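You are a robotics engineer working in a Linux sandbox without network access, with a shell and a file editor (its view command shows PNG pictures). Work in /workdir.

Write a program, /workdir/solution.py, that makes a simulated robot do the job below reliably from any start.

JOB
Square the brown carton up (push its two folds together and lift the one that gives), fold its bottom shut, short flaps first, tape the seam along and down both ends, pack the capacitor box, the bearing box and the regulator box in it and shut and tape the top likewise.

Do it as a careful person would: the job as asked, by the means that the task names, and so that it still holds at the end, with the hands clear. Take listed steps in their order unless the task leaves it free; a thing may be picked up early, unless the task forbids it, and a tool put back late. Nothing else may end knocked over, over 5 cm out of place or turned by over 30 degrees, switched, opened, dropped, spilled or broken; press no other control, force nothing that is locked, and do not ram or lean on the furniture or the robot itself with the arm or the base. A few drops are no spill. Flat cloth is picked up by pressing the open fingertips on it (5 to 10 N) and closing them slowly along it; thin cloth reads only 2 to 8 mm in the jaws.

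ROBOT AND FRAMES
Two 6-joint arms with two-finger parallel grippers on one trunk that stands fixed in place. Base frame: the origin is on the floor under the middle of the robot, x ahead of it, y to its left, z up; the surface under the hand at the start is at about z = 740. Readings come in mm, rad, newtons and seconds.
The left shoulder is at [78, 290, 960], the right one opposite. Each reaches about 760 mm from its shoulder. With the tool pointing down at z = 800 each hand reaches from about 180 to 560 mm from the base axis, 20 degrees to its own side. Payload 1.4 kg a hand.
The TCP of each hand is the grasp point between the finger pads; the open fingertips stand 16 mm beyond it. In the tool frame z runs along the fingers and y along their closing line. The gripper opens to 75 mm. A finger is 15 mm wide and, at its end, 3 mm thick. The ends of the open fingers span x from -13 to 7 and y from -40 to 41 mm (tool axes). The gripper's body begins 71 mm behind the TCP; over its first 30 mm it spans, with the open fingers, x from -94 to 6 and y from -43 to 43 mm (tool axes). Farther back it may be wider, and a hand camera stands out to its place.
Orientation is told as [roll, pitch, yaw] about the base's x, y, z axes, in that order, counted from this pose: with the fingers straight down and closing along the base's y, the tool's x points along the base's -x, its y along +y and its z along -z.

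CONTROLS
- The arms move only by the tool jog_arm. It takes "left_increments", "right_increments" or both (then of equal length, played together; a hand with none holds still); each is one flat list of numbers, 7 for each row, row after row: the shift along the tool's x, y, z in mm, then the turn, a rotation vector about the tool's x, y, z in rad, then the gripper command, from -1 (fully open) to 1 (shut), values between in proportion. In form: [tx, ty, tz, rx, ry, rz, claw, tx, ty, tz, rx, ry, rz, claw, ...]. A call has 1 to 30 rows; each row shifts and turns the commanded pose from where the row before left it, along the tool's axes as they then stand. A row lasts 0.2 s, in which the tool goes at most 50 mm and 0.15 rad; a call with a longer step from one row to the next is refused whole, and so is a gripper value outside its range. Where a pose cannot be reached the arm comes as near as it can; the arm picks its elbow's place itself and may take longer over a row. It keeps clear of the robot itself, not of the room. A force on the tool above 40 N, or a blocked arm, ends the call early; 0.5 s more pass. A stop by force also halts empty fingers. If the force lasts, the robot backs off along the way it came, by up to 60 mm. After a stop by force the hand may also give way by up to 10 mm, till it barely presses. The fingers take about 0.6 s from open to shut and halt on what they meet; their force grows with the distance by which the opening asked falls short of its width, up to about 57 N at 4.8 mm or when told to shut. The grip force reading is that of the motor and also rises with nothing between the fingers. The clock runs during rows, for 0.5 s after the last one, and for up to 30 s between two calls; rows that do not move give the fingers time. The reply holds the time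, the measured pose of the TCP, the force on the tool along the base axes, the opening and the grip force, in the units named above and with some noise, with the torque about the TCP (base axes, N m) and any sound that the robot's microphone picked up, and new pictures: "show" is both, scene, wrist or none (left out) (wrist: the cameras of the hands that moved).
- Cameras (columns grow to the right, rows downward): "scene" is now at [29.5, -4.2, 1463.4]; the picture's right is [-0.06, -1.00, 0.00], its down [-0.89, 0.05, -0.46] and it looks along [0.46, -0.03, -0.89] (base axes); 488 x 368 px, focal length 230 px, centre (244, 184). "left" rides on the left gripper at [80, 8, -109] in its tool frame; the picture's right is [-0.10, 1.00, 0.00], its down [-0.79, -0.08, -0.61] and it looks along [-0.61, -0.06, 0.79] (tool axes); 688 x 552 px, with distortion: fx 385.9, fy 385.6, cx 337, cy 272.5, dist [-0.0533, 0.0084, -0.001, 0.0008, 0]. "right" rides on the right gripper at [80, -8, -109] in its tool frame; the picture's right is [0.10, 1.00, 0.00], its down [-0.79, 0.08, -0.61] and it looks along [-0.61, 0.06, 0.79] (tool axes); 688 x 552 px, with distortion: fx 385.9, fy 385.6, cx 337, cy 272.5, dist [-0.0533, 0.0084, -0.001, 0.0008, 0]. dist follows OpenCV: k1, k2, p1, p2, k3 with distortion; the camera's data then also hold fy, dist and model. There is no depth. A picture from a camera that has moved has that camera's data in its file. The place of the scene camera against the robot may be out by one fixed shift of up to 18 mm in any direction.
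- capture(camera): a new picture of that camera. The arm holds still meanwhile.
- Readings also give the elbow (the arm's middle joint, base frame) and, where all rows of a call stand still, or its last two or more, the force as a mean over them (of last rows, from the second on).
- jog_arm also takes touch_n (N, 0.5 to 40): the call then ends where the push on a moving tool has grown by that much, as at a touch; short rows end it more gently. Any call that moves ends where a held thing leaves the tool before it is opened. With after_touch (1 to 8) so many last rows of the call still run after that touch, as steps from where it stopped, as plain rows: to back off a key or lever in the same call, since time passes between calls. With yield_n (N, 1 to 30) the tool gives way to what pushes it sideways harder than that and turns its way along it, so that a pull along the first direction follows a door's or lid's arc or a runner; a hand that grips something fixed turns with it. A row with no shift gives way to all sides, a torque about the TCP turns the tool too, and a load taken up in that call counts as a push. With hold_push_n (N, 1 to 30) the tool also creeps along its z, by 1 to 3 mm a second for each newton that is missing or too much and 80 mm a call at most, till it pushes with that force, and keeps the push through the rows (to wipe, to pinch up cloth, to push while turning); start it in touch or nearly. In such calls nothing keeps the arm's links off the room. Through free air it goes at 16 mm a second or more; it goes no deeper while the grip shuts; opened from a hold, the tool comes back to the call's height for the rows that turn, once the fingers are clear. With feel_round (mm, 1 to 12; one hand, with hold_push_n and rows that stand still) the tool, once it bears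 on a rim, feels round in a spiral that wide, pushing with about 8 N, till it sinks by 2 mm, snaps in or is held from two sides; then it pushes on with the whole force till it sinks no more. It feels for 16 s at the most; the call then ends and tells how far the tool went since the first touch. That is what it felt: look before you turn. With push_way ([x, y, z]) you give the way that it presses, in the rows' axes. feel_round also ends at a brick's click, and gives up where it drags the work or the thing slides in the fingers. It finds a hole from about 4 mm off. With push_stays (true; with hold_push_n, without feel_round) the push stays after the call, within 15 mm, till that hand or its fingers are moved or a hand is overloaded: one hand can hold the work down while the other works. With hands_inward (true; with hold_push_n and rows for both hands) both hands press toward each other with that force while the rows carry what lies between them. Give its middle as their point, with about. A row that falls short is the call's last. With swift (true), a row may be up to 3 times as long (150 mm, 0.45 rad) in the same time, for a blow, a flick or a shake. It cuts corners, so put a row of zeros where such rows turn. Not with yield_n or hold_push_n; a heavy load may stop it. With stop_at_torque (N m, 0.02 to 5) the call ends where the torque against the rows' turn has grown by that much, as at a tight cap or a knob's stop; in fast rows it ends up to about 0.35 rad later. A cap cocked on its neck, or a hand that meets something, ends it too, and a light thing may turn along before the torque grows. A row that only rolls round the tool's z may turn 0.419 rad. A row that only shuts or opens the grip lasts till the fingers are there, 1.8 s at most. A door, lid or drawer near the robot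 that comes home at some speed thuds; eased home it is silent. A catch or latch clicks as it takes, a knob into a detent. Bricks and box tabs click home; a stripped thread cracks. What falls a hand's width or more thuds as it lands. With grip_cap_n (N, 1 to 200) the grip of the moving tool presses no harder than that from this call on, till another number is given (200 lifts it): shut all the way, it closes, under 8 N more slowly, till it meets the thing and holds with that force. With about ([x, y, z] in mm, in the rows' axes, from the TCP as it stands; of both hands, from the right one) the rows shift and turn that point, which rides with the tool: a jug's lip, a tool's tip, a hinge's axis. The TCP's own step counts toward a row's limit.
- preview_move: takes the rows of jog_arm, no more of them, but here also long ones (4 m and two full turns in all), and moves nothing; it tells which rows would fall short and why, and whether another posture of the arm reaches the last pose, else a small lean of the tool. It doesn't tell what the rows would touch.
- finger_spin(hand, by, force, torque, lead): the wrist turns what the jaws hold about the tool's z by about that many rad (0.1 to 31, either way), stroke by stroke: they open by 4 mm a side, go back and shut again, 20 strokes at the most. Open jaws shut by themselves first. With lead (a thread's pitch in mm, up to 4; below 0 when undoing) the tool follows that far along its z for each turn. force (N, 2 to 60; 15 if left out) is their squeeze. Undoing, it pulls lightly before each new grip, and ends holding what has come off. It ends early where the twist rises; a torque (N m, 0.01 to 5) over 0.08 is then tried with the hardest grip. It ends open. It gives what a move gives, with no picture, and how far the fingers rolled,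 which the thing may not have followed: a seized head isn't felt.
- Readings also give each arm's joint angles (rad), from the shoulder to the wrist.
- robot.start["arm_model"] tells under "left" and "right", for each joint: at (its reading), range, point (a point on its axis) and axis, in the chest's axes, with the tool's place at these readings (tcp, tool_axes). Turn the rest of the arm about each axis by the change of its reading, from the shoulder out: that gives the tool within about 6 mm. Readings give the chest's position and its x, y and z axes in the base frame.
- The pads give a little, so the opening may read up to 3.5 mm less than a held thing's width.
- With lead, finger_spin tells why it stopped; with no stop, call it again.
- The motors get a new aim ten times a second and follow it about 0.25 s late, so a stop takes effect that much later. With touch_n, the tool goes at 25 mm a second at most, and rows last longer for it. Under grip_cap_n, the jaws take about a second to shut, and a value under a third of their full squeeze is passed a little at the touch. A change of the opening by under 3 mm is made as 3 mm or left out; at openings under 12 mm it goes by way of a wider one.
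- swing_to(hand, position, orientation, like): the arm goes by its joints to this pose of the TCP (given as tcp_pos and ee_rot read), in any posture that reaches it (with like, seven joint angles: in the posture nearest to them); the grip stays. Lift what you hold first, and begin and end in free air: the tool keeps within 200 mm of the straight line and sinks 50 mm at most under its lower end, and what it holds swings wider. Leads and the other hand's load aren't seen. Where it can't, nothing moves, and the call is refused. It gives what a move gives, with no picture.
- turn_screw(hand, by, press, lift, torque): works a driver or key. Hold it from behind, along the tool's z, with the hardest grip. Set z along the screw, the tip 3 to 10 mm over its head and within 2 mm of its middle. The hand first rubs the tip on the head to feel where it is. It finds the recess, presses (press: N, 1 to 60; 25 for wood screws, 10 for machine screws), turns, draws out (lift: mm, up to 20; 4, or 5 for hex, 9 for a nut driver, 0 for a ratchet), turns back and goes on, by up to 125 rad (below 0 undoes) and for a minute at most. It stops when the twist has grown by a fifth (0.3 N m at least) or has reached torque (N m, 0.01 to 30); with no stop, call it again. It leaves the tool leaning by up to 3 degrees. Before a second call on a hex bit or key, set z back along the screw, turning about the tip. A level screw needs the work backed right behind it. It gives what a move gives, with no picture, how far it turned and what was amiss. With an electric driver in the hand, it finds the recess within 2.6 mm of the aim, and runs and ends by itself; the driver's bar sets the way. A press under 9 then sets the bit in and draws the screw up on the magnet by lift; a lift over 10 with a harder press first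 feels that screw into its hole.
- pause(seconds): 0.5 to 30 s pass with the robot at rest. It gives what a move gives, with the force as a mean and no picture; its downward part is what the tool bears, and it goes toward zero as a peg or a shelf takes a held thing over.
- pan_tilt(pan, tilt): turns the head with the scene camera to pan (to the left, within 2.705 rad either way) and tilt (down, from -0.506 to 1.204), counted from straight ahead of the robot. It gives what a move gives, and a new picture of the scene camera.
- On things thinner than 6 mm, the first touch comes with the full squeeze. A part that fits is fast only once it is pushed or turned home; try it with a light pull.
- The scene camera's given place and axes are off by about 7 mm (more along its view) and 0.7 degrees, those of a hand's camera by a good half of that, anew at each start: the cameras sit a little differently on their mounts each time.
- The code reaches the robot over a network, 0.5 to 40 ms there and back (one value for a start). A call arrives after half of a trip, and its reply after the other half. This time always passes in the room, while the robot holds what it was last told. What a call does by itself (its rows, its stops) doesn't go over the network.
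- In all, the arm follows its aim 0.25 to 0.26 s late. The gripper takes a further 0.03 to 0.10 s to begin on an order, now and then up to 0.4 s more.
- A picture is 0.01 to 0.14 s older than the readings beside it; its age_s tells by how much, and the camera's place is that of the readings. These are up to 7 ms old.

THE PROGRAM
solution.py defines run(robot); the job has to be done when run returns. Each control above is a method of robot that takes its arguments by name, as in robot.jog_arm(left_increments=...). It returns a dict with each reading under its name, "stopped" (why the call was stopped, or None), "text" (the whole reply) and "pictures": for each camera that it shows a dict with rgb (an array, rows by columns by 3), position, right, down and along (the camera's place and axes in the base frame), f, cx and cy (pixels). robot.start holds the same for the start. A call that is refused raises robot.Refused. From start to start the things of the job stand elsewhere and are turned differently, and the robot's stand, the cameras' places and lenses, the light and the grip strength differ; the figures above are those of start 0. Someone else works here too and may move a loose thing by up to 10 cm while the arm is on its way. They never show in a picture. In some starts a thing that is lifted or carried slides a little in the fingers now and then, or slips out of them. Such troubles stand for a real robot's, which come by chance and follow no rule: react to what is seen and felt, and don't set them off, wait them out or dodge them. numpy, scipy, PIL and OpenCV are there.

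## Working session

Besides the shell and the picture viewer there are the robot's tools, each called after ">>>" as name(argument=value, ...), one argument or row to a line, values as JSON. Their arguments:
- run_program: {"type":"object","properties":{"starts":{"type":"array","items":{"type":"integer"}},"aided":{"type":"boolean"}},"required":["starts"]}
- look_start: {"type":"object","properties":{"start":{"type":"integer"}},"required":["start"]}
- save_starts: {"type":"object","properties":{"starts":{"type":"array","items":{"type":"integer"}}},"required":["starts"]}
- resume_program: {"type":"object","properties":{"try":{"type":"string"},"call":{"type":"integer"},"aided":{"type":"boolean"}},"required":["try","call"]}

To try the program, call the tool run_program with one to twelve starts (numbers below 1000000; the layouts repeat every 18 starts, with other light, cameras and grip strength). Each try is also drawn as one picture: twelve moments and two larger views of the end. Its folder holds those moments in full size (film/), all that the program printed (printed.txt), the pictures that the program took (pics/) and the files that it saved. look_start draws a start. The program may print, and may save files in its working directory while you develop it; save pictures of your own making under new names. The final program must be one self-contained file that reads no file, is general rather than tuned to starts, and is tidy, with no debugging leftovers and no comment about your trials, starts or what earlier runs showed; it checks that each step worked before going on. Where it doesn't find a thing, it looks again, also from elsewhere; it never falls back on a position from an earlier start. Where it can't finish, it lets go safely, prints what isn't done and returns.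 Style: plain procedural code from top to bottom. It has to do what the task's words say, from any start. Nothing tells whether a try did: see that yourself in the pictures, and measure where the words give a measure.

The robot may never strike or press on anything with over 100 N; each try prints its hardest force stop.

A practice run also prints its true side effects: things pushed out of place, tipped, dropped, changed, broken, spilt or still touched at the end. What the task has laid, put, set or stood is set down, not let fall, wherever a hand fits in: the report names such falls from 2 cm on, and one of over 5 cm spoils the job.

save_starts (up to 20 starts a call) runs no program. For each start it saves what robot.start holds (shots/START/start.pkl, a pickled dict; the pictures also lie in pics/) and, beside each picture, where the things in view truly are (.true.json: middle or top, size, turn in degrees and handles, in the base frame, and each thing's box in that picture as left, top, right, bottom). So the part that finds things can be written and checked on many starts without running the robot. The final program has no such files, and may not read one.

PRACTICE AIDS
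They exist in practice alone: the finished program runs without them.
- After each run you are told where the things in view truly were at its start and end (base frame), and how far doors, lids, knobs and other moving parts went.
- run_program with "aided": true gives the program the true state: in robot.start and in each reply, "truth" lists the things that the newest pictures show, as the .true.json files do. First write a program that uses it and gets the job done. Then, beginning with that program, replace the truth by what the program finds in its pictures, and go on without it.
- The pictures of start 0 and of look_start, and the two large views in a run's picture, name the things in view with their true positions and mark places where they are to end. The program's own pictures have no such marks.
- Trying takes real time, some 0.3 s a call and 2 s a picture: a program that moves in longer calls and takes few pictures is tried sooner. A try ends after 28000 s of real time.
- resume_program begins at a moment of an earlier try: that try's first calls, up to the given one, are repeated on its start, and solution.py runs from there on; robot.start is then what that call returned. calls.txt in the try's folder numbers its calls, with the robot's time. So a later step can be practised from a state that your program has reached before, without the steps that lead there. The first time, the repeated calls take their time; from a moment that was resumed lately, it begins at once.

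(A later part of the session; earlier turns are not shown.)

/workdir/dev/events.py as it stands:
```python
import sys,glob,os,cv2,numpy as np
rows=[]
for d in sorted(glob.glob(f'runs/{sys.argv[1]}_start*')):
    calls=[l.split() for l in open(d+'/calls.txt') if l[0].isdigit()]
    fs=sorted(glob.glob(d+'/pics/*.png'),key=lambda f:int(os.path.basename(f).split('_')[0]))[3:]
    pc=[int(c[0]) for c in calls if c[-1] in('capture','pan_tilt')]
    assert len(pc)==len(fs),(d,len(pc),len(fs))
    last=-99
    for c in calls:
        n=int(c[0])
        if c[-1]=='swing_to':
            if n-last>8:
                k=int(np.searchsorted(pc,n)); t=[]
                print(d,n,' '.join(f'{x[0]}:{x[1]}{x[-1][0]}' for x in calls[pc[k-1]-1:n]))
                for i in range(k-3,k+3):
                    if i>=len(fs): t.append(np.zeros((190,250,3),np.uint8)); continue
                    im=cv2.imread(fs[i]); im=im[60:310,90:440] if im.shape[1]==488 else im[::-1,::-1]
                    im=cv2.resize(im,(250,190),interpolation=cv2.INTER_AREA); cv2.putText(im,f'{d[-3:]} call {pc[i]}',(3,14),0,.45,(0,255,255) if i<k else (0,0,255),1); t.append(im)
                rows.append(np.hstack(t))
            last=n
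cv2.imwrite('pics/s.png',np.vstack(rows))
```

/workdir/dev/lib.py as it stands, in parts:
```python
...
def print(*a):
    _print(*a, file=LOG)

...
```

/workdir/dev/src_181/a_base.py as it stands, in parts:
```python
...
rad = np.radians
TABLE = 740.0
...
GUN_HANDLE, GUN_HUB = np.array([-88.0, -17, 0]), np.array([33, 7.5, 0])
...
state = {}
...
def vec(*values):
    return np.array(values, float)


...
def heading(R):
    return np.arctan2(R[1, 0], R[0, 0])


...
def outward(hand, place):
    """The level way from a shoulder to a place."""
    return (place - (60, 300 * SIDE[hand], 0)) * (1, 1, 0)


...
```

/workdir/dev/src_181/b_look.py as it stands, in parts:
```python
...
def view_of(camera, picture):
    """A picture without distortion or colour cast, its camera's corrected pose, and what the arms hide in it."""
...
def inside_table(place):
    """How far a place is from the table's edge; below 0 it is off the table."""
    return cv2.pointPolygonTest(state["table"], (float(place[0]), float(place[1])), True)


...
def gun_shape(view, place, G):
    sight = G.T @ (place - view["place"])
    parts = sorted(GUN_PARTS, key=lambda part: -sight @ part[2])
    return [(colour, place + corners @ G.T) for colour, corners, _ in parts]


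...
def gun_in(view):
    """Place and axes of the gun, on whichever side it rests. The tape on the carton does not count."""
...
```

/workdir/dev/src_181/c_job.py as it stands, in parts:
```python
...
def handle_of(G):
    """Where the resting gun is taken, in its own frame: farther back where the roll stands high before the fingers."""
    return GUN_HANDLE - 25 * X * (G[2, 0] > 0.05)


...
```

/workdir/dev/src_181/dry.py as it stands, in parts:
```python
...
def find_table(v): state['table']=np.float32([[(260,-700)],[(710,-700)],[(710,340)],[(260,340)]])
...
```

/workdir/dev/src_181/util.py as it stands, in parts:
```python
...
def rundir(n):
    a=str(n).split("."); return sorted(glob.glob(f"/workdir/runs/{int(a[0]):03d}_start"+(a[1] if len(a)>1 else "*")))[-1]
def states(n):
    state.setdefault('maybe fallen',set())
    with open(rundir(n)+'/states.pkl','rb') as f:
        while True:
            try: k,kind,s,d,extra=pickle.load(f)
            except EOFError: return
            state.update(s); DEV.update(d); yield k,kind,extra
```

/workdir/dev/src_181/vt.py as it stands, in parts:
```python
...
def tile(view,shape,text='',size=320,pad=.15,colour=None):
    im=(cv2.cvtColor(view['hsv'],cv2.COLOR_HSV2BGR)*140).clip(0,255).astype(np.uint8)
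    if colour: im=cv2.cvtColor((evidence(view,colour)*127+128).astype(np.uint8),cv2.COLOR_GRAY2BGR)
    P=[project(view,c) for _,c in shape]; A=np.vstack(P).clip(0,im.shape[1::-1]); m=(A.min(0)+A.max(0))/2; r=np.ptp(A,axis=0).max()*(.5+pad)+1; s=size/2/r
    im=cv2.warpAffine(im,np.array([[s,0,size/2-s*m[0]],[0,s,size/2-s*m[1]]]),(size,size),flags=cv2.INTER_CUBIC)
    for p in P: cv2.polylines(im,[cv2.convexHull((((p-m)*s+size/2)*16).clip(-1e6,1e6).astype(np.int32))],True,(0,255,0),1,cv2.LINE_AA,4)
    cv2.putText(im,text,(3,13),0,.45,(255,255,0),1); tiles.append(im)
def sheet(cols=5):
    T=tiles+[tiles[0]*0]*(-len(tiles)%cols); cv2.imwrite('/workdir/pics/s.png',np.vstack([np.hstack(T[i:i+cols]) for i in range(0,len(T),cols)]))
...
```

>>> run_program(
  starts=[353,354,355,356,357,358,359,360,361,362,363,364],
)

```text
start 353: the program ran to its end; ended at 1108 s after 748 calls; force stops 0; side effects: none; picture: runs/183_start353/film.png
truly, at the start (base frame, mm): brown carton middle [340.0, -143.0, 742.0], turned -88.0 degrees; capacitor box middle [232.0, 101.0, 758.0], turned -39.0 degrees; brown carton inside top [296.0, -145.0, 818.0], turned -88.0 degrees; bearing box middle [504.0, 117.0, 754.0], turned 130.0 degrees; regulator box middle [437.0, 233.0, 762.0], turned -48.0 degrees; brown carton left bottom flap middle [254.0, -112.0, 748.0], turned to 0.0 degrees (shut 90.0, open 0.0); brown carton left wall middle [339.0, -108.0, 748.0], turned to 2.0 degrees (shut 90.0, open 0.0); brown carton front bottom flap middle [251.0, -147.0, 742.0], turned to 0.0 degrees (shut 90.0, open 0.0); brown carton left top flap middle [423.0, -105.0, 748.0], turned to 0.0 degrees (shut 90.0, open 0.0); brown carton back bottom flap middle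 [258.0, -297.0, 751.0], turned to 0.0 degrees (shut 90.0, open 0.0); brown carton back wall middle [346.0, -293.0, 751.0], turned to 178.0 degrees (shut 90.0, open 0.0); brown carton front top flap middle [429.0, -140.0, 742.0], turned to 0.0 degrees (shut 90.0, open 0.0); brown carton back top flap middle [435.0, -289.0, 751.0], turned to 0.0 degrees (shut 90.0, open 0.0); carton leaflet middle [710.0, -177.0, 873.0], turned -77.0 degrees
truly, at the end (base frame, mm): brown carton middle [501.0, -61.0, 792.0], turned -87.0 degrees; red tape gun middle [361.0, -546.0, 769.0], turned -1.0 degrees; brown carton left wall middle [418.0, 43.0, 792.0], turned to 87.5 degrees (shut 90.0, open 0.0); brown carton left top flap middle [422.0, 5.0, 836.0], turned to 95.3 degrees (shut 90.0, open 0.0)
truly, parts that move: brown carton left bottom flap turns from 90 (shut) to 0 (open) degrees: 0 at the start, -0.7 to 172 on the way, 89.7 at the end; brown carton left wall turns from 90 (shut) to 0 (open) degrees: 2 at the start, 2 to 134.7 on the way, 87.5 at the end; brown carton front bottom flap turns from 90 (shut) to 0 (open) degrees: 0 at the start, -6.2 to 90.4 on the way, 90 at the end; brown carton left top flap turns from 90 (shut) to 0 (open) degrees: 0 at the start, -0.6 to 172 on the way, 95.3 at the end; brown carton back bottom flap turns from 90 (shut) to 0 (open) degrees: 0 at the start, -10.4 to 90.4 on the way, 90.1 at the end; brown carton back wall turns from 90 (shut) to 0 (open) degrees: 178 at the start, 45.3 to 178 on the way, 92.5 at the end; brown carton front top flap turns from 90 (shut) to 0 (open) degrees: 0 at the start, -6.2 to 90.5 on the way, 90.4 at the end; brown carton back top flap turns from 90 (shut) to 0 (open) degrees: 0 at the start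, -4.2 to 90.4 on the way, 90.3 at the end
The carton is packed, shut and taped.

start 354: the program ran to its end; ended at 835 s after 578 calls; force stops 0; side effects: none; picture: runs/183_start354/film.png
truly, at the start (base frame, mm): brown carton middle [437.0, -228.0, 742.0], turned -83.0 degrees; capacitor box middle [405.0, -35.0, 758.0], turned -55.0 degrees; brown carton inside top [393.0, -233.0, 818.0], turned -83.0 degrees; bearing box middle [550.0, -30.0, 754.0], turned -40.0 degrees; regulator box middle [605.0, 68.0, 762.0], turned -153.0 degrees; brown carton front bottom flap middle [349.0, -239.0, 742.0], turned to 0.0 degrees (shut 90.0, open 0.0); brown carton back bottom flap middle [367.0, -387.0, 751.0], turned to 0.0 degrees (shut 90.0, open 0.0); brown carton left bottom flap middle [349.0, -203.0, 748.0], turned to 0.0 degrees (shut 90.0, open 0.0); brown carton back wall middle [455.0, -377.0, 751.0], turned to 178.0 degrees (shut 90.0, open 0.0); brown carton left wall middle [433.0, -193.0, 748.0], turned to 2.0 degrees (shut 90.0, open 0.0); brown carton front top flap middle [525.0, -217.0, 742.0], turned to 0.0 degrees (shut 90.0, open 0.0); brown carton left top flap middle [517.0, -183.0, 748.0], turned to 0.0 degrees (shut 90.0, open 0.0); brown carton back top flap middle [543.0, -366.0, 751.0], turned to 0.0 degrees (shut 90.0, open 0.0); red tape gun middle [496.0, -626.0, 769.0], turned 8.0 degrees
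truly, at the end (base frame, mm): brown carton middle [509.0, -80.0, 792.0], turned -92.0 degrees; red tape gun middle [501.0, -644.0, 769.0], turned 6.0 degrees; brown carton left wall middle [436.0, 30.0, 792.0], turned to 87.4 degrees (shut 90.0, open 0.0); brown carton right wall middle [429.0, -193.0, 792.0], turned to 87.4 degrees (shut 90.0, open 0.0)
truly, parts that move: brown carton front bottom flap turns from 90 (shut) to 0 (open) degrees: 0 at the start, -11.5 to 90.3 on the way, 90.2 at the end; brown carton back bottom flap turns from 90 (shut) to 0 (open) degrees: 0 at the start, -5.4 to 90.5 on the way, 90.2 at the end; brown carton left bottom flap turns from 90 (shut) to 0 (open) degrees: 0 at the start, 0 to 164.7 on the way, 89.8 at the end; brown carton back wall turns from 90 (shut) to 0 (open) degrees: 178 at the start, 48.9 to 178 on the way, 92.6 at the end; brown carton left wall turns from 90 (shut) to 0 (open) degrees: 2 at the start, 2 to 131.1 on the way, 87.4 at the end; brown carton front top flap turns from 90 (shut) to 0 (open) degrees: 0 at the start, -6.5 to 90.3 on the way, 90.3 at the end; brown carton left top flap turns from 90 (shut) to 0 (open) degrees: 0 at the start, -0.9 to 172 on the way, 90.9 at the end; brown carton back top flap turns from 90 (shut) to 0 (open) degrees: 0 at the start, -7.9 to 90.4 on the way, 90.4 at the end
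The carton is packed, shut and taped.

start 355: the program ran to its end; ended at 1026 s after 694 calls; force stops 0; side effects: none; picture: runs/183_start355/film.png
truly, at the start (base frame, mm): brown carton middle [468.0, -87.0, 742.0], turned -102.0 degrees; capacitor box middle [257.0, 167.0, 758.0], turned -68.0 degrees; brown carton inside top [425.0, -78.0, 818.0], turned -102.0 degrees; bearing box middle [605.0, 115.0, 754.0], turned -73.0 degrees; regulator box middle [409.0, 190.0, 762.0], turned 120.0 degrees; brown carton back bottom flap middle [350.0, -215.0, 751.0], turned to 0.0 degrees (shut 90.0, open 0.0); brown carton front bottom flap middle [381.0, -69.0, 742.0], turned to 0.0 degrees (shut 90.0, open 0.0); brown carton left bottom flap middle [392.0, -35.0, 748.0], turned to 0.0 degrees (shut 90.0, open 0.0); brown carton back wall middle [437.0, -234.0, 751.0], turned to 178.0 degrees (shut 90.0, open 0.0); brown carton left wall middle [475.0, -53.0, 748.0], turned to 2.0 degrees (shut 90.0, open 0.0); brown carton back top flap middle [524.0, -252.0, 751.0], turned to 0.0 degrees (shut 90.0, open 0.0); brown carton front top flap middle [555.0, -106.0, 742.0], turned to 0.0 degrees (shut 90.0, open 0.0); brown carton left top flap middle [559.0, -70.0, 748.0], turned to 0.0 degrees (shut 90.0, open 0.0)
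truly, at the end (base frame, mm): brown carton middle [510.0, -62.0, 792.0], turned -87.0 degrees; red tape gun middle [413.0, -569.0, 769.0], turned 12.0 degrees; brown carton left wall middle [427.0, 42.0, 792.0], turned to 87.4 degrees (shut 90.0, open 0.0); brown carton left top flap middle [431.0, 5.0, 836.0], turned to 94.6 degrees (shut 90.0, open 0.0)
truly, parts that move: brown carton back bottom flap turns from 90 (shut) to 0 (open) degrees: 0 at the start, -5.9 to 90.4 on the way, 90.2 at the end; brown carton front bottom flap turns from 90 (shut) to 0 (open) degrees: 0 at the start, -5.4 to 90.5 on the way, 90.1 at the end; brown carton left bottom flap turns from 90 (shut) to 0 (open) degrees: 0 at the start, 0 to 172 on the way, 91.7 at the end; brown carton back wall turns from 90 (shut) to 0 (open) degrees: 178 at the start, 45 to 178 on the way, 92.6 at the end; brown carton left wall turns from 90 (shut) to 0 (open) degrees: 2 at the start, 2 to 135 on the way, 87.4 at the end; brown carton back top flap turns from 90 (shut) to 0 (open) degrees: 0 at the start, -3.2 to 90.5 on the way, 90.4 at the end; brown carton front top flap turns from 90 (shut) to 0 (open) degrees: 0 at the start, -5.5 to 90.4 on the way, 90.4 at the end; brown carton left top flap turns from 90 (shut) to 0 (open) degrees: 0 at the start, 0 to 172 on the way, 94.6 at the end
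The carton is packed, shut and taped.

start 356: the program ran to its end; ended at 1028 s after 689 calls; force stops 0; side effects: none; picture: runs/183_start356/film.png
truly, at the start (base frame, mm): brown carton middle [417.0, -188.0, 742.0], turned -61.0 degrees; capacitor box middle [414.0, 105.0, 758.0], turned -90.0 degrees; brown carton inside top [378.0, -210.0, 818.0], turned -61.0 degrees; bearing box middle [513.0, 166.0, 754.0], turned 126.0 degrees; regulator box middle [618.0, -21.0, 762.0], turned -139.0 degrees; brown carton left bottom flap middle [325.0, -199.0, 748.0], turned to 0.0 degrees (shut 90.0, open 0.0); brown carton front bottom flap middle [339.0, -231.0, 742.0], turned to 0.0 degrees (shut 90.0, open 0.0); brown carton left wall middle [400.0, -158.0, 748.0], turned to 2.0 degrees (shut 90.0, open 0.0); brown carton left top flap middle [474.0, -116.0, 748.0], turned to 0.0 degrees (shut 90.0, open 0.0); brown carton back bottom flap middle [412.0, -362.0, 751.0], turned to 0.0 degrees (shut 90.0, open 0.0); brown carton front top flap middle [495.0, -145.0, 742.0], turned to 0.0 degrees (shut 90.0, open 0.0); brown carton back wall middle [489.0, -319.0, 751.0], turned to 178.0 degrees (shut 90.0, open 0.0); brown carton back top flap middle [567.0, -276.0, 751.0], turned to 0.0 degrees (shut 90.0, open 0.0)
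truly, at the end (base frame, mm): brown carton middle [511.0, -62.0, 792.0], turned -88.0 degrees; red tape gun middle [466.0, -621.0, 769.0], turned 2.0 degrees; brown carton left wall middle [429.0, 43.0, 792.0], turned to 87.4 degrees (shut 90.0, open 0.0); brown carton left top flap middle [432.0, 5.0, 835.0], turned to 95.6 degrees (shut 90.0, open 0.0)
truly, parts that move: brown carton left bottom flap turns from 90 (shut) to 0 (open) degrees: 0 at the start, 0 to 172 on the way, 89.7 at the end; brown carton front bottom flap turns from 90 (shut) to 0 (open) degrees: 0 at the start, -8.7 to 90.5 on the way, 90 at the end; brown carton left wall turns from 90 (shut) to 0 (open) degrees: 2 at the start, 2 to 135 on the way, 87.4 at the end; brown carton left top flap turns from 90 (shut) to 0 (open) degrees: 0 at the start, 0 to 172 on the way, 95.6 at the end; brown carton back bottom flap turns from 90 (shut) to 0 (open) degrees: 0 at the start, -5.3 to 90.2 on the way, 90 at the end; brown carton front top flap turns from 90 (shut) to 0 (open) degrees: 0 at the start, -4.6 to 90.5 on the way, 90.4 at the end; brown carton back wall turns from 90 (shut) to 0 (open) degrees: 178 at the start, 45 to 178 on the way, 92.6 at the end; brown carton back top flap turns from 90 (shut) to 0 (open) degrees: 0 at the start, -6 to 90.5 on the way, 90.4 at the end
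The carton is packed, shut and taped.

start 357: the program ran to its end; ended at 984 s after 658 calls; force stops 0; side effects: none; picture: runs/183_start357/film.png
truly, at the start (base frame, mm): brown carton middle [350.0, 5.0, 742.0], turned -85.0 degrees; capacitor box middle [532.0, 264.0, 758.0], turned 0.0 degrees; brown carton inside top [306.0, 2.0, 818.0], turned -85.0 degrees; bearing box middle [614.0, 100.0, 754.0], turned 90.0 degrees; regulator box middle [438.0, 223.0, 762.0], turned 109.0 degrees; brown carton back wall middle [362.0, -144.0, 751.0], turned to 178.0 degrees (shut 90.0, open 0.0); brown carton back bottom flap middle [274.0, -151.0, 751.0], turned to 0.0 degrees (shut 90.0, open 0.0); brown carton front bottom flap middle [262.0, -2.0, 742.0], turned to 0.0 degrees (shut 90.0, open 0.0); brown carton back top flap middle [451.0, -137.0, 751.0], turned to 0.0 degrees (shut 90.0, open 0.0); brown carton left wall middle [348.0, 40.0, 748.0], turned to 2.0 degrees (shut 90.0, open 0.0); brown carton left bottom flap middle [263.0, 33.0, 748.0], turned to 0.0 degrees (shut 90.0, open 0.0); brown carton front top flap middle [439.0, 12.0, 742.0], turned to 0.0 degrees (shut 90.0, open 0.0); brown carton left top flap middle [432.0, 47.0, 748.0], turned to 0.0 degrees (shut 90.0, open 0.0)
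truly, at the end (base frame, mm): brown carton middle [511.0, -64.0, 792.0], turned -90.0 degrees; red tape gun middle [524.0, -491.0, 769.0], turned 28.0 degrees; brown carton left wall middle [433.0, 44.0, 792.0], turned to 87.4 degrees (shut 90.0, open 0.0); brown carton left top flap middle [435.0, 6.0, 835.0], turned to 96.7 degrees (shut 90.0, open 0.0)
truly, parts that move: brown carton back wall turns from 90 (shut) to 0 (open) degrees: 178 at the start, 45 to 178 on the way, 92.6 at the end; brown carton back bottom flap turns from 90 (shut) to 0 (open) degrees: 0 at the start, -6.1 to 90.5 on the way, 90.2 at the end; brown carton front bottom flap turns from 90 (shut) to 0 (open) degrees: 0 at the start, -7.2 to 90.4 on the way, 90.1 at the end; brown carton back top flap turns from 90 (shut) to 0 (open) degrees: 0 at the start, -4.5 to 90.4 on the way, 90.4 at the end; brown carton left wall turns from 90 (shut) to 0 (open) degrees: 2 at the start, 2 to 135 on the way, 87.4 at the end; brown carton left bottom flap turns from 90 (shut) to 0 (open) degrees: 0 at the start, 0 to 172 on the way, 89.8 at the end; brown carton front top flap turns from 90 (shut) to 0 (open) degrees: 0 at the start, -5 to 90.5 on the way, 90.5 at the end; brown carton left top flap turns from 90 (shut) to 0 (open) degrees: 0 at the start, 0 to 172 on the way, 96.7 at the end
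The carton is packed, shut and taped.

start 358: the program ran to its end; ended at 940 s after 644 calls; force stops 0; side effects: none; picture: runs/183_start358/film.png
truly, at the start (base frame, mm): brown carton middle [375.0, -67.0, 742.0], turned -87.0 degrees; capacitor box middle [365.0, 196.0, 758.0], turned -130.0 degrees; brown carton inside top [330.0, -69.0, 818.0], turned -87.0 degrees; bearing box middle [471.0, 190.0, 754.0], turned 100.0 degrees; regulator box middle [423.0, 92.0, 762.0], turned 172.0 degrees; brown carton front bottom flap middle [286.0, -72.0, 742.0], turned to 0.0 degrees (shut 90.0, open 0.0); brown carton back bottom flap middle [293.0, -221.0, 751.0], turned to 0.0 degrees (shut 90.0, open 0.0); brown carton left bottom flap middle [288.0, -36.0, 748.0], turned to 0.0 degrees (shut 90.0, open 0.0); brown carton back wall middle [382.0, -217.0, 751.0], turned to 178.0 degrees (shut 90.0, open 0.0); brown carton left wall middle [373.0, -32.0, 748.0], turned to 2.0 degrees (shut 90.0, open 0.0); brown carton front top flap middle [463.0, -63.0, 742.0], turned to 0.0 degrees (shut 90.0, open 0.0); brown carton back top flap middle [471.0, -213.0, 751.0], turned to 0.0 degrees (shut 90.0, open 0.0); brown carton left top flap middle [458.0, -28.0, 748.0], turned to 0.0 degrees (shut 90.0, open 0.0); red tape gun middle [374.0, -470.0, 769.0], turned 10.0 degrees
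truly, at the end (base frame, mm): red tape gun middle [373.0, -468.0, 769.0], turned 10.0 degrees; brown carton left wall middle [437.0, 34.0, 792.0], turned to 88.0 degrees (shut 90.0, open 0.0)
truly, parts that move: brown carton front bottom flap turns from 90 (shut) to 0 (open) degrees: 0 at the start, -12.9 to 90.3 on the way, 90 at the end; brown carton back bottom flap turns from 90 (shut) to 0 (open) degrees: 0 at the start, -4.9 to 90.3 on the way, 90 at the end; brown carton left bottom flap turns from 90 (shut) to 0 (open) degrees: 0 at the start, 0 to 171.7 on the way, 89.8 at the end; brown carton back wall turns from 90 (shut) to 0 (open) degrees: 178 at the start, 45 to 178 on the way, 92 at the end; brown carton left wall turns from 90 (shut) to 0 (open) degrees: 2 at the start, 2 to 135 on the way, 88 at the end; brown carton front top flap turns from 90 (shut) to 0 (open) degrees: 0 at the start, -4.3 to 90.4 on the way, 90.3 at the end; brown carton back top flap turns from 90 (shut) to 0 (open) degrees: 0 at the start, -8.8 to 90.4 on the way, 90.4 at the end; brown carton left top flap turns from 90 (shut) to 0 (open) degrees: 0 at the start, -2.6 to 165.4 on the way, 90.7 at the end
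The carton is packed, shut and taped.

start 359: the program ran to its end; ended at 928 s after 611 calls; force stops 0; side effects: none; picture: runs/183_start359/film.png
truly, at the start (base frame, mm): brown carton middle [290.0, -25.0, 742.0], turned -90.0 degrees; capacitor box middle [392.0, 158.0, 758.0], turned -68.0 degrees; brown carton inside top [245.0, -25.0, 818.0], turned -90.0 degrees; bearing box middle [414.0, 297.0, 754.0], turned 44.0 degrees; regulator box middle [501.0, 176.0, 762.0], turned 169.0 degrees; brown carton back wall middle [290.0, -175.0, 751.0], turned to 178.0 degrees (shut 90.0, open 0.0); brown carton back top flap middle [379.0, -175.0, 751.0], turned to 0.0 degrees (shut 90.0, open 0.0); brown carton front top flap middle [379.0, -25.0, 742.0], turned to 0.0 degrees (shut 90.0, open 0.0); brown carton left wall middle [290.0, 10.0, 748.0], turned to 2.0 degrees (shut 90.0, open 0.0); brown carton left top flap middle [375.0, 10.0, 748.0], turned to 0.0 degrees (shut 90.0, open 0.0); brown carton back bottom flap middle [201.0, -175.0, 751.0], turned to 0.0 degrees (shut 90.0, open 0.0); brown carton front bottom flap middle [201.0, -25.0, 742.0], turned to 0.0 degrees (shut 90.0, open 0.0); brown carton left bottom flap middle [205.0, 10.0, 748.0], turned to 0.0 degrees (shut 90.0, open 0.0); carton leaflet middle [669.0, -100.0, 873.0], turned -90.0 degrees; red tape gun middle [304.0, -466.0, 769.0], turned 10.0 degrees
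truly, at the end (base frame, mm): brown carton middle [502.0, -64.0, 792.0], turned -88.0 degrees; red tape gun middle [298.0, -472.0, 769.0], turned 8.0 degrees; brown carton left wall middle [421.0, 42.0, 792.0], turned to 87.4 degrees (shut 90.0, open 0.0); brown carton left top flap middle [424.0, 4.0, 836.0], turned to 95.1 degrees (shut 90.0, open 0.0)
truly, parts that move: brown carton back wall turns from 90 (shut) to 0 (open) degrees: 178 at the start, 45.8 to 178 on the way, 92.6 at the end; brown carton back top flap turns from 90 (shut) to 0 (open) degrees: 0 at the start, -5.1 to 90.5 on the way, 90.4 at the end; brown carton front top flap turns from 90 (shut) to 0 (open) degrees: 0 at the start, -6.5 to 90.5 on the way, 90.4 at the end; brown carton left wall turns from 90 (shut) to 0 (open) degrees: 2 at the start, 2 to 134.2 on the way, 87.4 at the end; brown carton left top flap turns from 90 (shut) to 0 (open) degrees: 0 at the start, -1.5 to 172 on the way, 95.1 at the end; brown carton back bottom flap turns from 90 (shut) to 0 (open) degrees: 0 at the start, -6 to 90.3 on the way, 90.1 at the end; brown carton front bottom flap turns from 90 (shut) to 0 (open) degrees: 0 at the start, -4.1 to 90.4 on the way, 90.2 at the end; brown carton left bottom flap turns from 90 (shut) to 0 (open) degrees: 0 at the start, 0 to 172 on the way, 91.9 at the end
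The carton is packed, shut and taped.

start 360: the program ran to its end; ended at 1007 s after 673 calls; force stops 0; side effects: none; picture: runs/183_start360/film.png
truly, at the start (base frame, mm): brown carton middle [332.0, -89.0, 742.0], turned -85.0 degrees; capacitor box middle [369.0, 84.0, 758.0], turned -72.0 degrees; brown carton inside top [288.0, -93.0, 818.0], turned -85.0 degrees; bearing box middle [536.0, 183.0, 754.0], turned 44.0 degrees; regulator box middle [416.0, 187.0, 762.0], turned 102.0 degrees; brown carton back bottom flap middle [257.0, -246.0, 751.0], turned to 0.0 degrees (shut 90.0, open 0.0); brown carton front bottom flap middle [244.0, -97.0, 742.0], turned to 0.0 degrees (shut 90.0, open 0.0); brown carton back wall middle [346.0, -238.0, 751.0], turned to 178.0 degrees (shut 90.0, open 0.0); brown carton left bottom flap middle [245.0, -62.0, 748.0], turned to 0.0 degrees (shut 90.0, open 0.0); brown carton left wall middle [329.0, -54.0, 748.0], turned to 2.0 degrees (shut 90.0, open 0.0); brown carton back top flap middle [434.0, -230.0, 751.0], turned to 0.0 degrees (shut 90.0, open 0.0); brown carton front top flap middle [421.0, -81.0, 742.0], turned to 0.0 degrees (shut 90.0, open 0.0); brown carton left top flap middle [414.0, -46.0, 748.0], turned to 0.0 degrees (shut 90.0, open 0.0); red tape gun middle [426.0, -434.0, 769.0], turned 14.0 degrees
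truly, at the end (base frame, mm): brown carton middle [499.0, -68.0, 792.0], turned -89.0 degrees; red tape gun middle [434.0, -435.0, 769.0], turned 10.0 degrees; brown carton left wall middle [421.0, 39.0, 792.0], turned to 87.4 degrees (shut 90.0, open 0.0); brown carton left top flap middle [423.0, 1.0, 836.0], turned to 95.1 degrees (shut 90.0, open 0.0)
truly, parts that move: brown carton back bottom flap turns from 90 (shut) to 0 (open) degrees: 0 at the start, -8.9 to 90.4 on the way, 90 at the end; brown carton front bottom flap turns from 90 (shut) to 0 (open) degrees: 0 at the start, -5.4 to 90.3 on the way, 90 at the end; brown carton back wall turns from 90 (shut) to 0 (open) degrees: 178 at the start, 47.1 to 178 on the way, 92.6 at the end; brown carton left bottom flap turns from 90 (shut) to 0 (open) degrees: 0 at the start, 0 to 172 on the way, 89.9 at the end; brown carton left wall turns from 90 (shut) to 0 (open) degrees: 2 at the start, 2 to 132.9 on the way, 87.4 at the end; brown carton back top flap turns from 90 (shut) to 0 (open) degrees: 0 at the start, -6.3 to 90.4 on the way, 90.3 at the end; brown carton front top flap turns from 90 (shut) to 0 (open) degrees: 0 at the start, -6.6 to 90.5 on the way, 90.4 at the end; brown carton left top flap turns from 90 (shut) to 0 (open) degrees: 0 at the start, -2.6 to 172 on the way, 95.1 at the end
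The carton is packed, shut and taped.

start 361: the program ran to its end; ended at 637 s after 536 calls; force stops 0; side effects: pk gun on the floor; picture: runs/183_start361/film.png
truly, at the start (base frame, mm): brown carton middle [445.0, -152.0, 742.0], turned -88.0 degrees; capacitor box middle [353.0, 257.0, 758.0], turned 151.0 degrees; brown carton inside top [401.0, -153.0, 818.0], turned -88.0 degrees; bearing box middle [486.0, 185.0, 754.0], turned -122.0 degrees; regulator box middle [378.0, 42.0, 762.0], turned 155.0 degrees; brown carton left bottom flap middle [359.0, -119.0, 748.0], turned to 0.0 degrees (shut 90.0, open 0.0); brown carton front bottom flap middle [356.0, -155.0, 742.0], turned to 0.0 degrees (shut 90.0, open 0.0); brown carton back bottom flap middle [361.0, -304.0, 751.0], turned to 0.0 degrees (shut 90.0, open 0.0); brown carton left wall middle [444.0, -116.0, 748.0], turned to 2.0 degrees (shut 90.0, open 0.0); brown carton back wall middle [450.0, -301.0, 751.0], turned to 178.0 degrees (shut 90.0, open 0.0); brown carton left top flap middle [529.0, -114.0, 748.0], turned to 0.0 degrees (shut 90.0, open 0.0); brown carton front top flap middle [534.0, -149.0, 742.0], turned to 0.0 degrees (shut 90.0, open 0.0); brown carton back top flap middle [539.0, -298.0, 751.0], turned to 0.0 degrees (shut 90.0, open 0.0)
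truly, at the end (base frame, mm): brown carton middle [343.0, -304.0, 866.0], turned -52.0 degrees; capacitor box middle [287.0, 284.0, 758.0], turned 179.0 degrees; brown carton inside top [404.0, -256.0, 911.0], turned -52.0 degrees; bearing box middle [288.0, 398.0, 754.0], turned 180.0 degrees; regulator box middle [389.0, 322.0, 762.0], turned 179.0 degrees; brown carton front bottom flap middle [367.0, -285.0, 941.0], turned to 51.6 degrees (shut 90.0, open 0.0); brown carton right bottom flap middle [453.0, -316.0, 908.0], turned to 97.4 degrees (shut 90.0, open 0.0); brown carton front top flap middle [344.0, -303.0, 778.0], turned to 1.2 degrees (shut 90.0, open 0.0); brown carton right wall middle [475.0, -347.0, 866.0], turned to 87.4 degrees (shut 90.0, open 0.0); brown carton left bottom flap middle [359.0, -202.0, 913.0], turned to 90.0 degrees (shut 90.0, open 0.0); brown carton back bottom flap middle [444.0, -233.0, 941.0], turned to 51.6 degrees (shut 90.0, open 0.0); brown carton right top flap middle [475.0, -347.0, 782.0], turned to -0.0 degrees (shut 90.0, open 0.0); brown carton left wall middle [337.0, -171.0, 866.0], turned to 87.4 degrees (shut 90.0, open 0.0); brown carton back wall middle [468.0, -214.0, 866.0], turned to 92.6 degrees (shut 90.0, open 0.0); brown carton left top flap middle [337.0, -172.0, 782.0], turned to 1.3 degrees (shut 90.0, open 0.0); brown carton back top flap middle [467.0, -214.0, 778.0], turned to 0.9 degrees (shut 90.0, open 0.0)
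truly, parts that move: brown carton left bottom flap turns from 90 (shut) to 0 (open) degrees: 0 at the start, 0 to 172 on the way, 90 at the end; brown carton front bottom flap turns from 90 (shut) to 0 (open) degrees: 0 at the start, -9.2 to 90.3 on the way, 51.6 at the end; brown carton back bottom flap turns from 90 (shut) to 0 (open) degrees: 0 at the start, -5.5 to 90.3 on the way, 51.6 at the end; brown carton left wall turns from 90 (shut) to 0 (open) degrees: 2 at the start, 2 to 135 on the way, 87.4 at the end; brown carton back wall turns from 90 (shut) to 0 (open) degrees: 178 at the start, 45 to 178 on the way, 92.6 at the end; brown carton left top flap turns from 90 (shut) to 0 (open) degrees: 0 at the start, 0 to 2 on the way, 1.3 at the end; brown carton front top flap turns from 90 (shut) to 0 (open) degrees: 0 at the start, -3.9 to 4.9 on the way, 1.2 at the end; brown carton back top flap turns from 90 (shut) to 0 (open) degrees: 0 at the start, 0 to 2.8 on the way, 0.9 at the end
Stopped because the tape gun was moved. Not done: tape the bottom; lay the tape gun down after the bottom; slide the carton back after the bottom; lay the carton on its side; stand the carton upright; pack the capacitor box; pack the bearing box; pack the regulator box; fold the short flaps of the top; take the tape gun for the top; fold the far long flap of the top; fold the near long flap of the top; tape the top; lay the tape gun down after the top; slide the carton back after the top; put the tape gun back.
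Not everything could be put away: the tape gun is not to be seen.

start 362: the program ran to its end; ended at 1183 s after 795 calls; force stops 0; side effects: none; picture: runs/183_start362/film.png
truly, at the start (base frame, mm): brown carton middle [472.0, -201.0, 742.0], turned -88.0 degrees; capacitor box middle [511.0, -22.0, 758.0], turned 82.0 degrees; brown carton inside top [428.0, -202.0, 818.0], turned -88.0 degrees; bearing box middle [266.0, 55.0, 754.0], turned 83.0 degrees; regulator box middle [365.0, -45.0, 762.0], turned -175.0 degrees; brown carton front bottom flap middle [384.0, -203.0, 742.0], turned to 0.0 degrees (shut 90.0, open 0.0); brown carton back bottom flap middle [388.0, -353.0, 751.0], turned to 0.0 degrees (shut 90.0, open 0.0); brown carton left bottom flap middle [386.0, -168.0, 748.0], turned to 0.0 degrees (shut 90.0, open 0.0); brown carton back wall middle [476.0, -351.0, 751.0], turned to 178.0 degrees (shut 90.0, open 0.0); brown carton left wall middle [471.0, -166.0, 748.0], turned to 2.0 degrees (shut 90.0, open 0.0); brown carton front top flap middle [561.0, -198.0, 742.0], turned to 0.0 degrees (shut 90.0, open 0.0); brown carton left top flap middle [556.0, -163.0, 748.0], turned to 0.0 degrees (shut 90.0, open 0.0); brown carton back top flap middle [565.0, -348.0, 751.0], turned to 0.0 degrees (shut 90.0, open 0.0); red tape gun middle [414.0, -621.0, 769.0], turned 24.0 degrees
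truly, at the end (base frame, mm): brown carton middle [511.0, -77.0, 792.0], turned -90.0 degrees; red tape gun middle [407.0, -617.0, 769.0], turned 28.0 degrees; brown carton left wall middle [435.0, 32.0, 792.0], turned to 87.4 degrees (shut 90.0, open 0.0)
truly, parts that move: brown carton front bottom flap turns from 90 (shut) to 0 (open) degrees: 0 at the start, -7.9 to 90.4 on the way, 90 at the end; brown carton back bottom flap turns from 90 (shut) to 0 (open) degrees: 0 at the start, -5.5 to 90.3 on the way, 90.1 at the end; brown carton left bottom flap turns from 90 (shut) to 0 (open) degrees: 0 at the start, 0 to 172 on the way, 89.7 at the end; brown carton back wall turns from 90 (shut) to 0 (open) degrees: 178 at the start, 45 to 178 on the way, 92.6 at the end; brown carton left wall turns from 90 (shut) to 0 (open) degrees: 2 at the start, 2 to 135 on the way, 87.4 at the end; brown carton front top flap turns from 90 (shut) to 0 (open) degrees: 0 at the start, -4.1 to 90.3 on the way, 90.3 at the end; brown carton left top flap turns from 90 (shut) to 0 (open) degrees: 0 at the start, -1.6 to 170.6 on the way, 90 at the end; brown carton back top flap turns from 90 (shut) to 0 (open) degrees: 0 at the start, -7.7 to 90.3 on the way, 90.3 at the end
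The carton is packed, shut and taped.

start 363: the program ran to its end; ended at 895 s after 596 calls; force stops 0; side effects: none; picture: runs/183_start363/film.png
truly, at the start (base frame, mm): brown carton middle [525.0, -205.0, 742.0], turned -103.0 degrees; capacitor box middle [516.0, -5.0, 758.0], turned 11.0 degrees; brown carton inside top [482.0, -195.0, 818.0], turned -103.0 degrees; bearing box middle [303.0, -87.0, 754.0], turned 14.0 degrees; regulator box middle [454.0, 195.0, 762.0], turned -26.0 degrees; brown carton back bottom flap middle [405.0, -331.0, 751.0], turned to 0.0 degrees (shut 90.0, open 0.0); brown carton front bottom flap middle [439.0, -185.0, 742.0], turned to 0.0 degrees (shut 90.0, open 0.0); brown carton left bottom flap middle [451.0, -152.0, 748.0], turned to 0.0 degrees (shut 90.0, open 0.0); brown carton back wall middle [491.0, -351.0, 751.0], turned to 178.0 degrees (shut 90.0, open 0.0); brown carton left wall middle [533.0, -171.0, 748.0], turned to 2.0 degrees (shut 90.0, open 0.0); brown carton back top flap middle [578.0, -372.0, 751.0], turned to 0.0 degrees (shut 90.0, open 0.0); brown carton front top flap middle [612.0, -226.0, 742.0], turned to 0.0 degrees (shut 90.0, open 0.0); brown carton left top flap middle [616.0, -191.0, 748.0], turned to 0.0 degrees (shut 90.0, open 0.0)
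truly, at the end (base frame, mm): brown carton middle [508.0, -70.0, 792.0], turned -89.0 degrees; red tape gun middle [476.0, -616.0, 769.0], turned -6.0 degrees; brown carton left wall middle [430.0, 37.0, 792.0], turned to 87.4 degrees (shut 90.0, open 0.0); brown carton left top flap middle [432.0, -1.0, 839.0], turned to 90.6 degrees (shut 90.0, open 0.0)
truly, parts that move: brown carton back bottom flap turns from 90 (shut) to 0 (open) degrees: 0 at the start, -4.3 to 90.3 on the way, 90.1 at the end; brown carton front bottom flap turns from 90 (shut) to 0 (open) degrees: 0 at the start, -5.7 to 90.3 on the way, 90.1 at the end; brown carton left bottom flap turns from 90 (shut) to 0 (open) degrees: 0 at the start, 0 to 170.6 on the way, 89.7 at the end; brown carton back wall turns from 90 (shut) to 0 (open) degrees: 178 at the start, 46.4 to 178 on the way, 92.6 at the end; brown carton left wall turns from 90 (shut) to 0 (open) degrees: 2 at the start, 2 to 133.6 on the way, 87.4 at the end; brown carton back top flap turns from 90 (shut) to 0 (open) degrees: 0 at the start, -5.8 to 90.4 on the way, 90.4 at the end; brown carton front top flap turns from 90 (shut) to 0 (open) degrees: 0 at the start, -5.6 to 90.3 on the way, 90.3 at the end; brown carton left top flap turns from 90 (shut) to 0 (open) degrees: 0 at the start, -1.5 to 169 on the way, 90.6 at the end
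The carton is packed, shut and taped.

start 364: the program ran to its end; ended at 910 s after 633 calls; force stops 0; side effects: none; picture: runs/183_start364/film.png
truly, at the start (base frame, mm): brown carton middle [440.0, -175.0, 742.0], turned -90.0 degrees; capacitor box middle [302.0, -25.0, 758.0], turned -4.0 degrees; brown carton inside top [395.0, -175.0, 818.0], turned -90.0 degrees; bearing box middle [430.0, 42.0, 754.0], turned 141.0 degrees; regulator box middle [361.0, 126.0, 762.0], turned -96.0 degrees; brown carton left bottom flap middle [355.0, -140.0, 748.0], turned to 0.0 degrees (shut 90.0, open 0.0); brown carton front bottom flap middle [351.0, -175.0, 742.0], turned to 0.0 degrees (shut 90.0, open 0.0); brown carton left wall middle [440.0, -140.0, 748.0], turned to 2.0 degrees (shut 90.0, open 0.0); brown carton back bottom flap middle [351.0, -325.0, 751.0], turned to 0.0 degrees (shut 90.0, open 0.0); brown carton back wall middle [440.0, -325.0, 751.0], turned to 178.0 degrees (shut 90.0, open 0.0); brown carton left top flap middle [525.0, -140.0, 748.0], turned to 0.0 degrees (shut 90.0, open 0.0); brown carton front top flap middle [529.0, -175.0, 742.0], turned to 0.0 degrees (shut 90.0, open 0.0); brown carton back top flap middle [529.0, -325.0, 751.0], turned to 0.0 degrees (shut 90.0, open 0.0)
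truly, at the end (base frame, mm): brown carton middle [513.0, -65.0, 792.0], turned -89.0 degrees; red tape gun middle [458.0, -628.0, 769.0], turned 14.0 degrees; brown carton left wall middle [433.0, 42.0, 792.0], turned to 87.5 degrees (shut 90.0, open 0.0); brown carton left top flap middle [436.0, 4.0, 837.0], turned to 93.8 degrees (shut 90.0, open 0.0)
truly, parts that move: brown carton left bottom flap turns from 90 (shut) to 0 (open) degrees: 0 at the start, 0 to 172 on the way, 89.9 at the end; brown carton front bottom flap turns from 90 (shut) to 0 (open) degrees: 0 at the start, -5.8 to 90.4 on the way, 90.2 at the end; brown carton left wall turns from 90 (shut) to 0 (open) degrees: 2 at the start, 2 to 135 on the way, 87.5 at the end; brown carton back bottom flap turns from 90 (shut) to 0 (open) degrees: 0 at the start, -5.6 to 90.5 on the way, 90.2 at the end; brown carton back wall turns from 90 (shut) to 0 (open) degrees: 178 at the start, 45 to 178 on the way, 92.6 at the end; brown carton left top flap turns from 90 (shut) to 0 (open) degrees: 0 at the start, -1.5 to 172 on the way, 93.8 at the end; brown carton front top flap turns from 90 (shut) to 0 (open) degrees: 0 at the start, -6 to 90.4 on the way, 90.4 at the end; brown carton back top flap turns from 90 (shut) to 0 (open) degrees: 0 at the start, -4.1 to 90.6 on the way, 90.5 at the end
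The carton is packed, shut and taped.
```

```bash
cd /workdir; python3 dev/events.py 183 | cut -c1-170; ls runs/183_start361/pics/*.png | sed 's/.*\///; s/.png//' | awk -F_ '$1>=180 && $1<=400 {printf "%s%s ",$1,substr($2,1,1)}'; echo; ls runs/183_start361/film
```

```text
runs/183_start353 629 615:904.7c 616:906.0j 617:906.7j 618:907.5j 619:909.0j 620:909.9j 621:911.2j 622:912.1j 623:914.5j 624:915.2j 625:916.3j 626:917.4j 627:920.5j 628:9
runs/183_start355 216 208:309.2c 209:313.6j 210:317.5j 211:318.2j 212:319.1j 213:320.0j 214:321.6j 215:323.7j 216:324.4s
runs/183_start355 544 534:763.0c 535:764.5j 536:765.2j 537:766.1j 538:767.7j 539:768.4j 540:769.3j 541:770.3j 542:771.4j 543:774.5j 544:775.2s
runs/183_start356 372 363:558.8c 364:561.3j 365:563.6j 366:564.5j 367:565.2j 368:566.1j 369:567.1j 370:568.3j 371:569.2j 372:570.0s
runs/183_start360 217 210:307.9c 211:309.2j 212:310.5j 213:312.5j 214:313.2j 215:314.3j 216:315.6j 217:316.3s
runs/183_start361 254 247:345.9c 248:348.0j 249:349.5j 250:350.4j 251:351.3j 252:352.4j 253:355.7j 254:356.4s
runs/183_start362 243 215:327.1c 216:328.4j 217:329.2j 218:329.9j 219:330.6j 220:332.2j 221:333.5j 222:334.4j 223:336.9j 224:338.0j 225:338.9j 226:339.6j 227:340.9j 228:3
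runs/183_start362 537 527:782.0c 528:784.4j 529:785.3j 530:786.9j 531:790.7j 532:791.4j 533:792.3j 534:793.2j 535:794.5j 536:795.4j 537:796.1s
runs/183_start362 694 683:1019.4c 684:1021.2j 685:1021.9j 686:1022.6j 687:1023.8j 688:1026.1j 689:1026.8j 690:1027.7j 691:1028.6j 692:1030.0j 693:1032.9j 694:1033.6s
185s 186s 187s 189s 193s 195r 217s 218s 219s 221r 229s 231r 238s 240s 250s 252s 262s 264s 265l 274s 275l 289s 290s 295s 297r 309s 310s 312r 324s 325s 327r 337s 338s 340r 352s 353s 355r 367s 368s 370r 380s 382s 383s 384s 385s 386s 388r 390r 392r 394r 396r 
00_0s.png
01_226s.png
02_365s.png
03_480s.png
04_525s.png
05_549s.png
06_573s.png
07_577s.png
08_600s.png
09_621s.png
10_624s.png
11_637s.png
```

```bash
cd /workdir; python3 - <<'EOF'
import cv2,glob,numpy as np
T=[]
for n in (240,250,252,264,274,275,289,290,295,297,309,312):
    f=glob.glob(f'runs/183_start361/pics/{n:03d}_*.png')[0]; im=cv2.imread(f)
    if 'scene' in f: im=im[60:330,128:488]
    im=cv2.resize(im,(360,270),interpolation=cv2.INTER_AREA); cv2.putText(im,str(n),(3,15),0,.55,(0,0,255),2); T.append(im)
cv2.imwrite('pics/s.png',np.vstack([np.hstack(T[i:i+4]) for i in (0,4,8)]))
EOF
sed -n '272,300p' runs/183_start361/calls.txt | cut -c1-60 | tr '\n' ';'
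```

```text
272 388.6 s jog_arm;273 389.7 s jog_arm;274 390.8 s jog_arm;275 394.7 s jog_arm;276 395.4 s jog_arm;277 396.3 s jog_arm;278 397.0 s jog_arm;279 397.9 s jog_arm;280 397.9 s capture;281 398.1 s capture;282 402.1 s jog_arm;283 402.1 s capture;284 404.0 s jog_arm;285 405.1 s jog_arm;286 405.8 s jog_arm;287 406.7 s jog_arm;288 407.6 s jog_arm;289 408.7 s jog_arm;290 411.2 s jog_arm;291 411.9 s jog_arm;292 412.8 s jog_arm;293 413.5 s jog_arm;294 414.5 s jog_arm;295 414.5 s capture;296 414.7 s capture;297 418.9 s jog_arm;298 418.9 s capture;299 419.8 s jog_arm;300 420.7 s jog_arm;
```

View /workdir/pics/s.png

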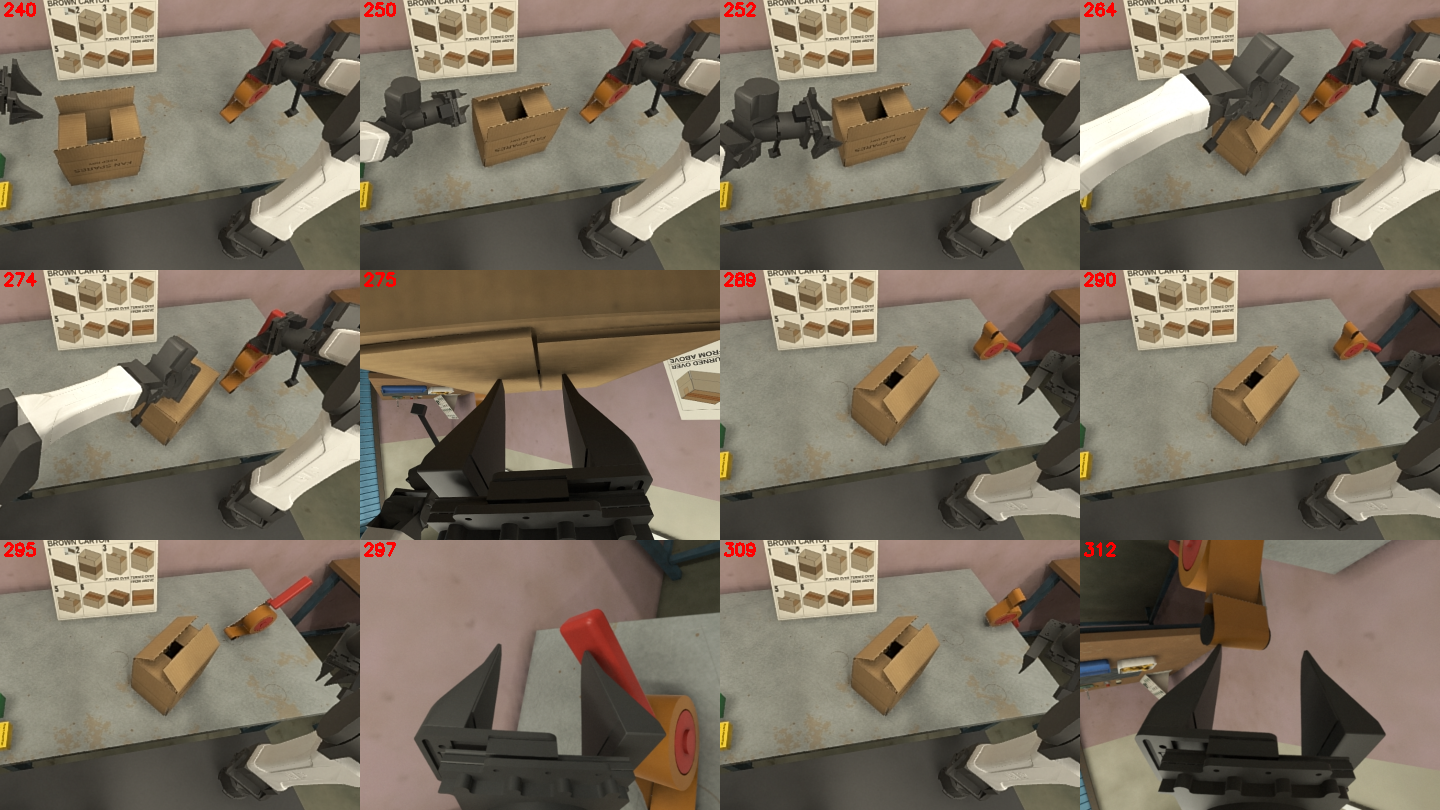

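```bash
cd /workdir; cat > dev/g361.py <<'EOF'
exec(open('/workdir/src/vt.py').read())
import json
for k,kind,extra in states('180.322'): pass
state['mounts']={}; state['white']={}; state['clutter']=False; DEV['truth']={}
def load(n,run='183.361'):
    p=json.load(open(f'{rundir(run)}/pics/{n:03d}_scene.json')); p['rgb']=cv2.imread(f'{rundir(run)}/pics/{n:03d}_scene.png')[:,:,::-1].copy(); return view_of('scene',p)
state['carton'].update(at=vec(404,-256,TABLE),yaw=rad(-52),flaps=dict(near=45,far=45,left=90,right=90))
find_table(load(289)); print(cv2.approxPolyDP(state['table'],15,True)[:,0].tolist())
G={}
for n in (289,290,295,309,310,324,337,352,367,380):
    v=load(n); g=gun_in(v); G[n]=g
    if g:
        p,R=g; print(n,p.round(),'heading',round(np.degrees(heading(R))),'G[2]',R[2].round(2),'hub',(p+R@GUN_HUB).round(),'handle',(p+R@handle_of(R)).round(),'out',np.linalg.norm(outward('right',p+R@handle_of(R))).round(),'inside',round(inside_table(p+R@GUN_HUB)))
        if n not in(290,310): tile(v,gun_shape(v,*g),str(n),size=200,pad=.4)
    else: print(n,None)
sheet(8)
EOF
python3 dev/g361.py 2>&1 | grep -v "^ *[0-9]* v "
```

```text
[[710.0, 470.0], [210.0, 460.0], [210.0, -740.0], [320.0, -850.0], [570.0, -850.0], [710.0, -750.0]]
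289 [ 607. -753.  790.] heading 97 G[2] [ 0.4 -0.9  0. ] hub [ 603. -720.  795.] handle [ 620. -864.  765.] out 795.0 inside 91
290 [ 606. -753.  790.] heading 97 G[2] [ 0.4 -0.9  0. ] hub [ 602. -720.  795.] handle [ 621. -864.  765.] out 795.0 inside 92
295 [ 593. -682.  826.] heading 103 G[2] [-0.8 -0.7  0. ] hub [ 590. -667.  796.] handle [ 603. -726.  903.] out 690.0 inside 120
309 [ 677. -845.  790.] heading 135 G[2] [ 0.4 -0.9  0. ] hub [ 653. -821.  795.] handle [ 755. -924.  765.] out 934.0 inside -19
310 [ 673. -845.  790.] heading 133 G[2] [ 0.4 -0.9  0. ] hub [ 650. -820.  795.] handle [ 749. -926.  765.] out 931.0 inside -17
324 [ 604. -792.  817.] heading -62 G[2] [-0.5 -0.9  0. ] hub [ 616. -815.  794.] handle [ 571. -731.  873.] out 669.0 inside 9
337 [ 604. -795.  817.] heading -63 G[2] [-0.5 -0.9  0. ] hub [ 616. -818.  794.] handle [ 573. -733.  873.] out 671.0 inside 7
352 [ 603. -794.  817.] heading -61 G[2] [-0.5 -0.9  0. ] hub [ 615. -816.  794.] handle [ 569. -733.  873.] out 668.0 inside 9
367 [ 628. -842.  786.] heading -56 G[2] [0.1 1.  0. ] hub [ 646. -868.  797.] handle [ 567. -750.  757.] out 678.0 inside -51
380 None
```

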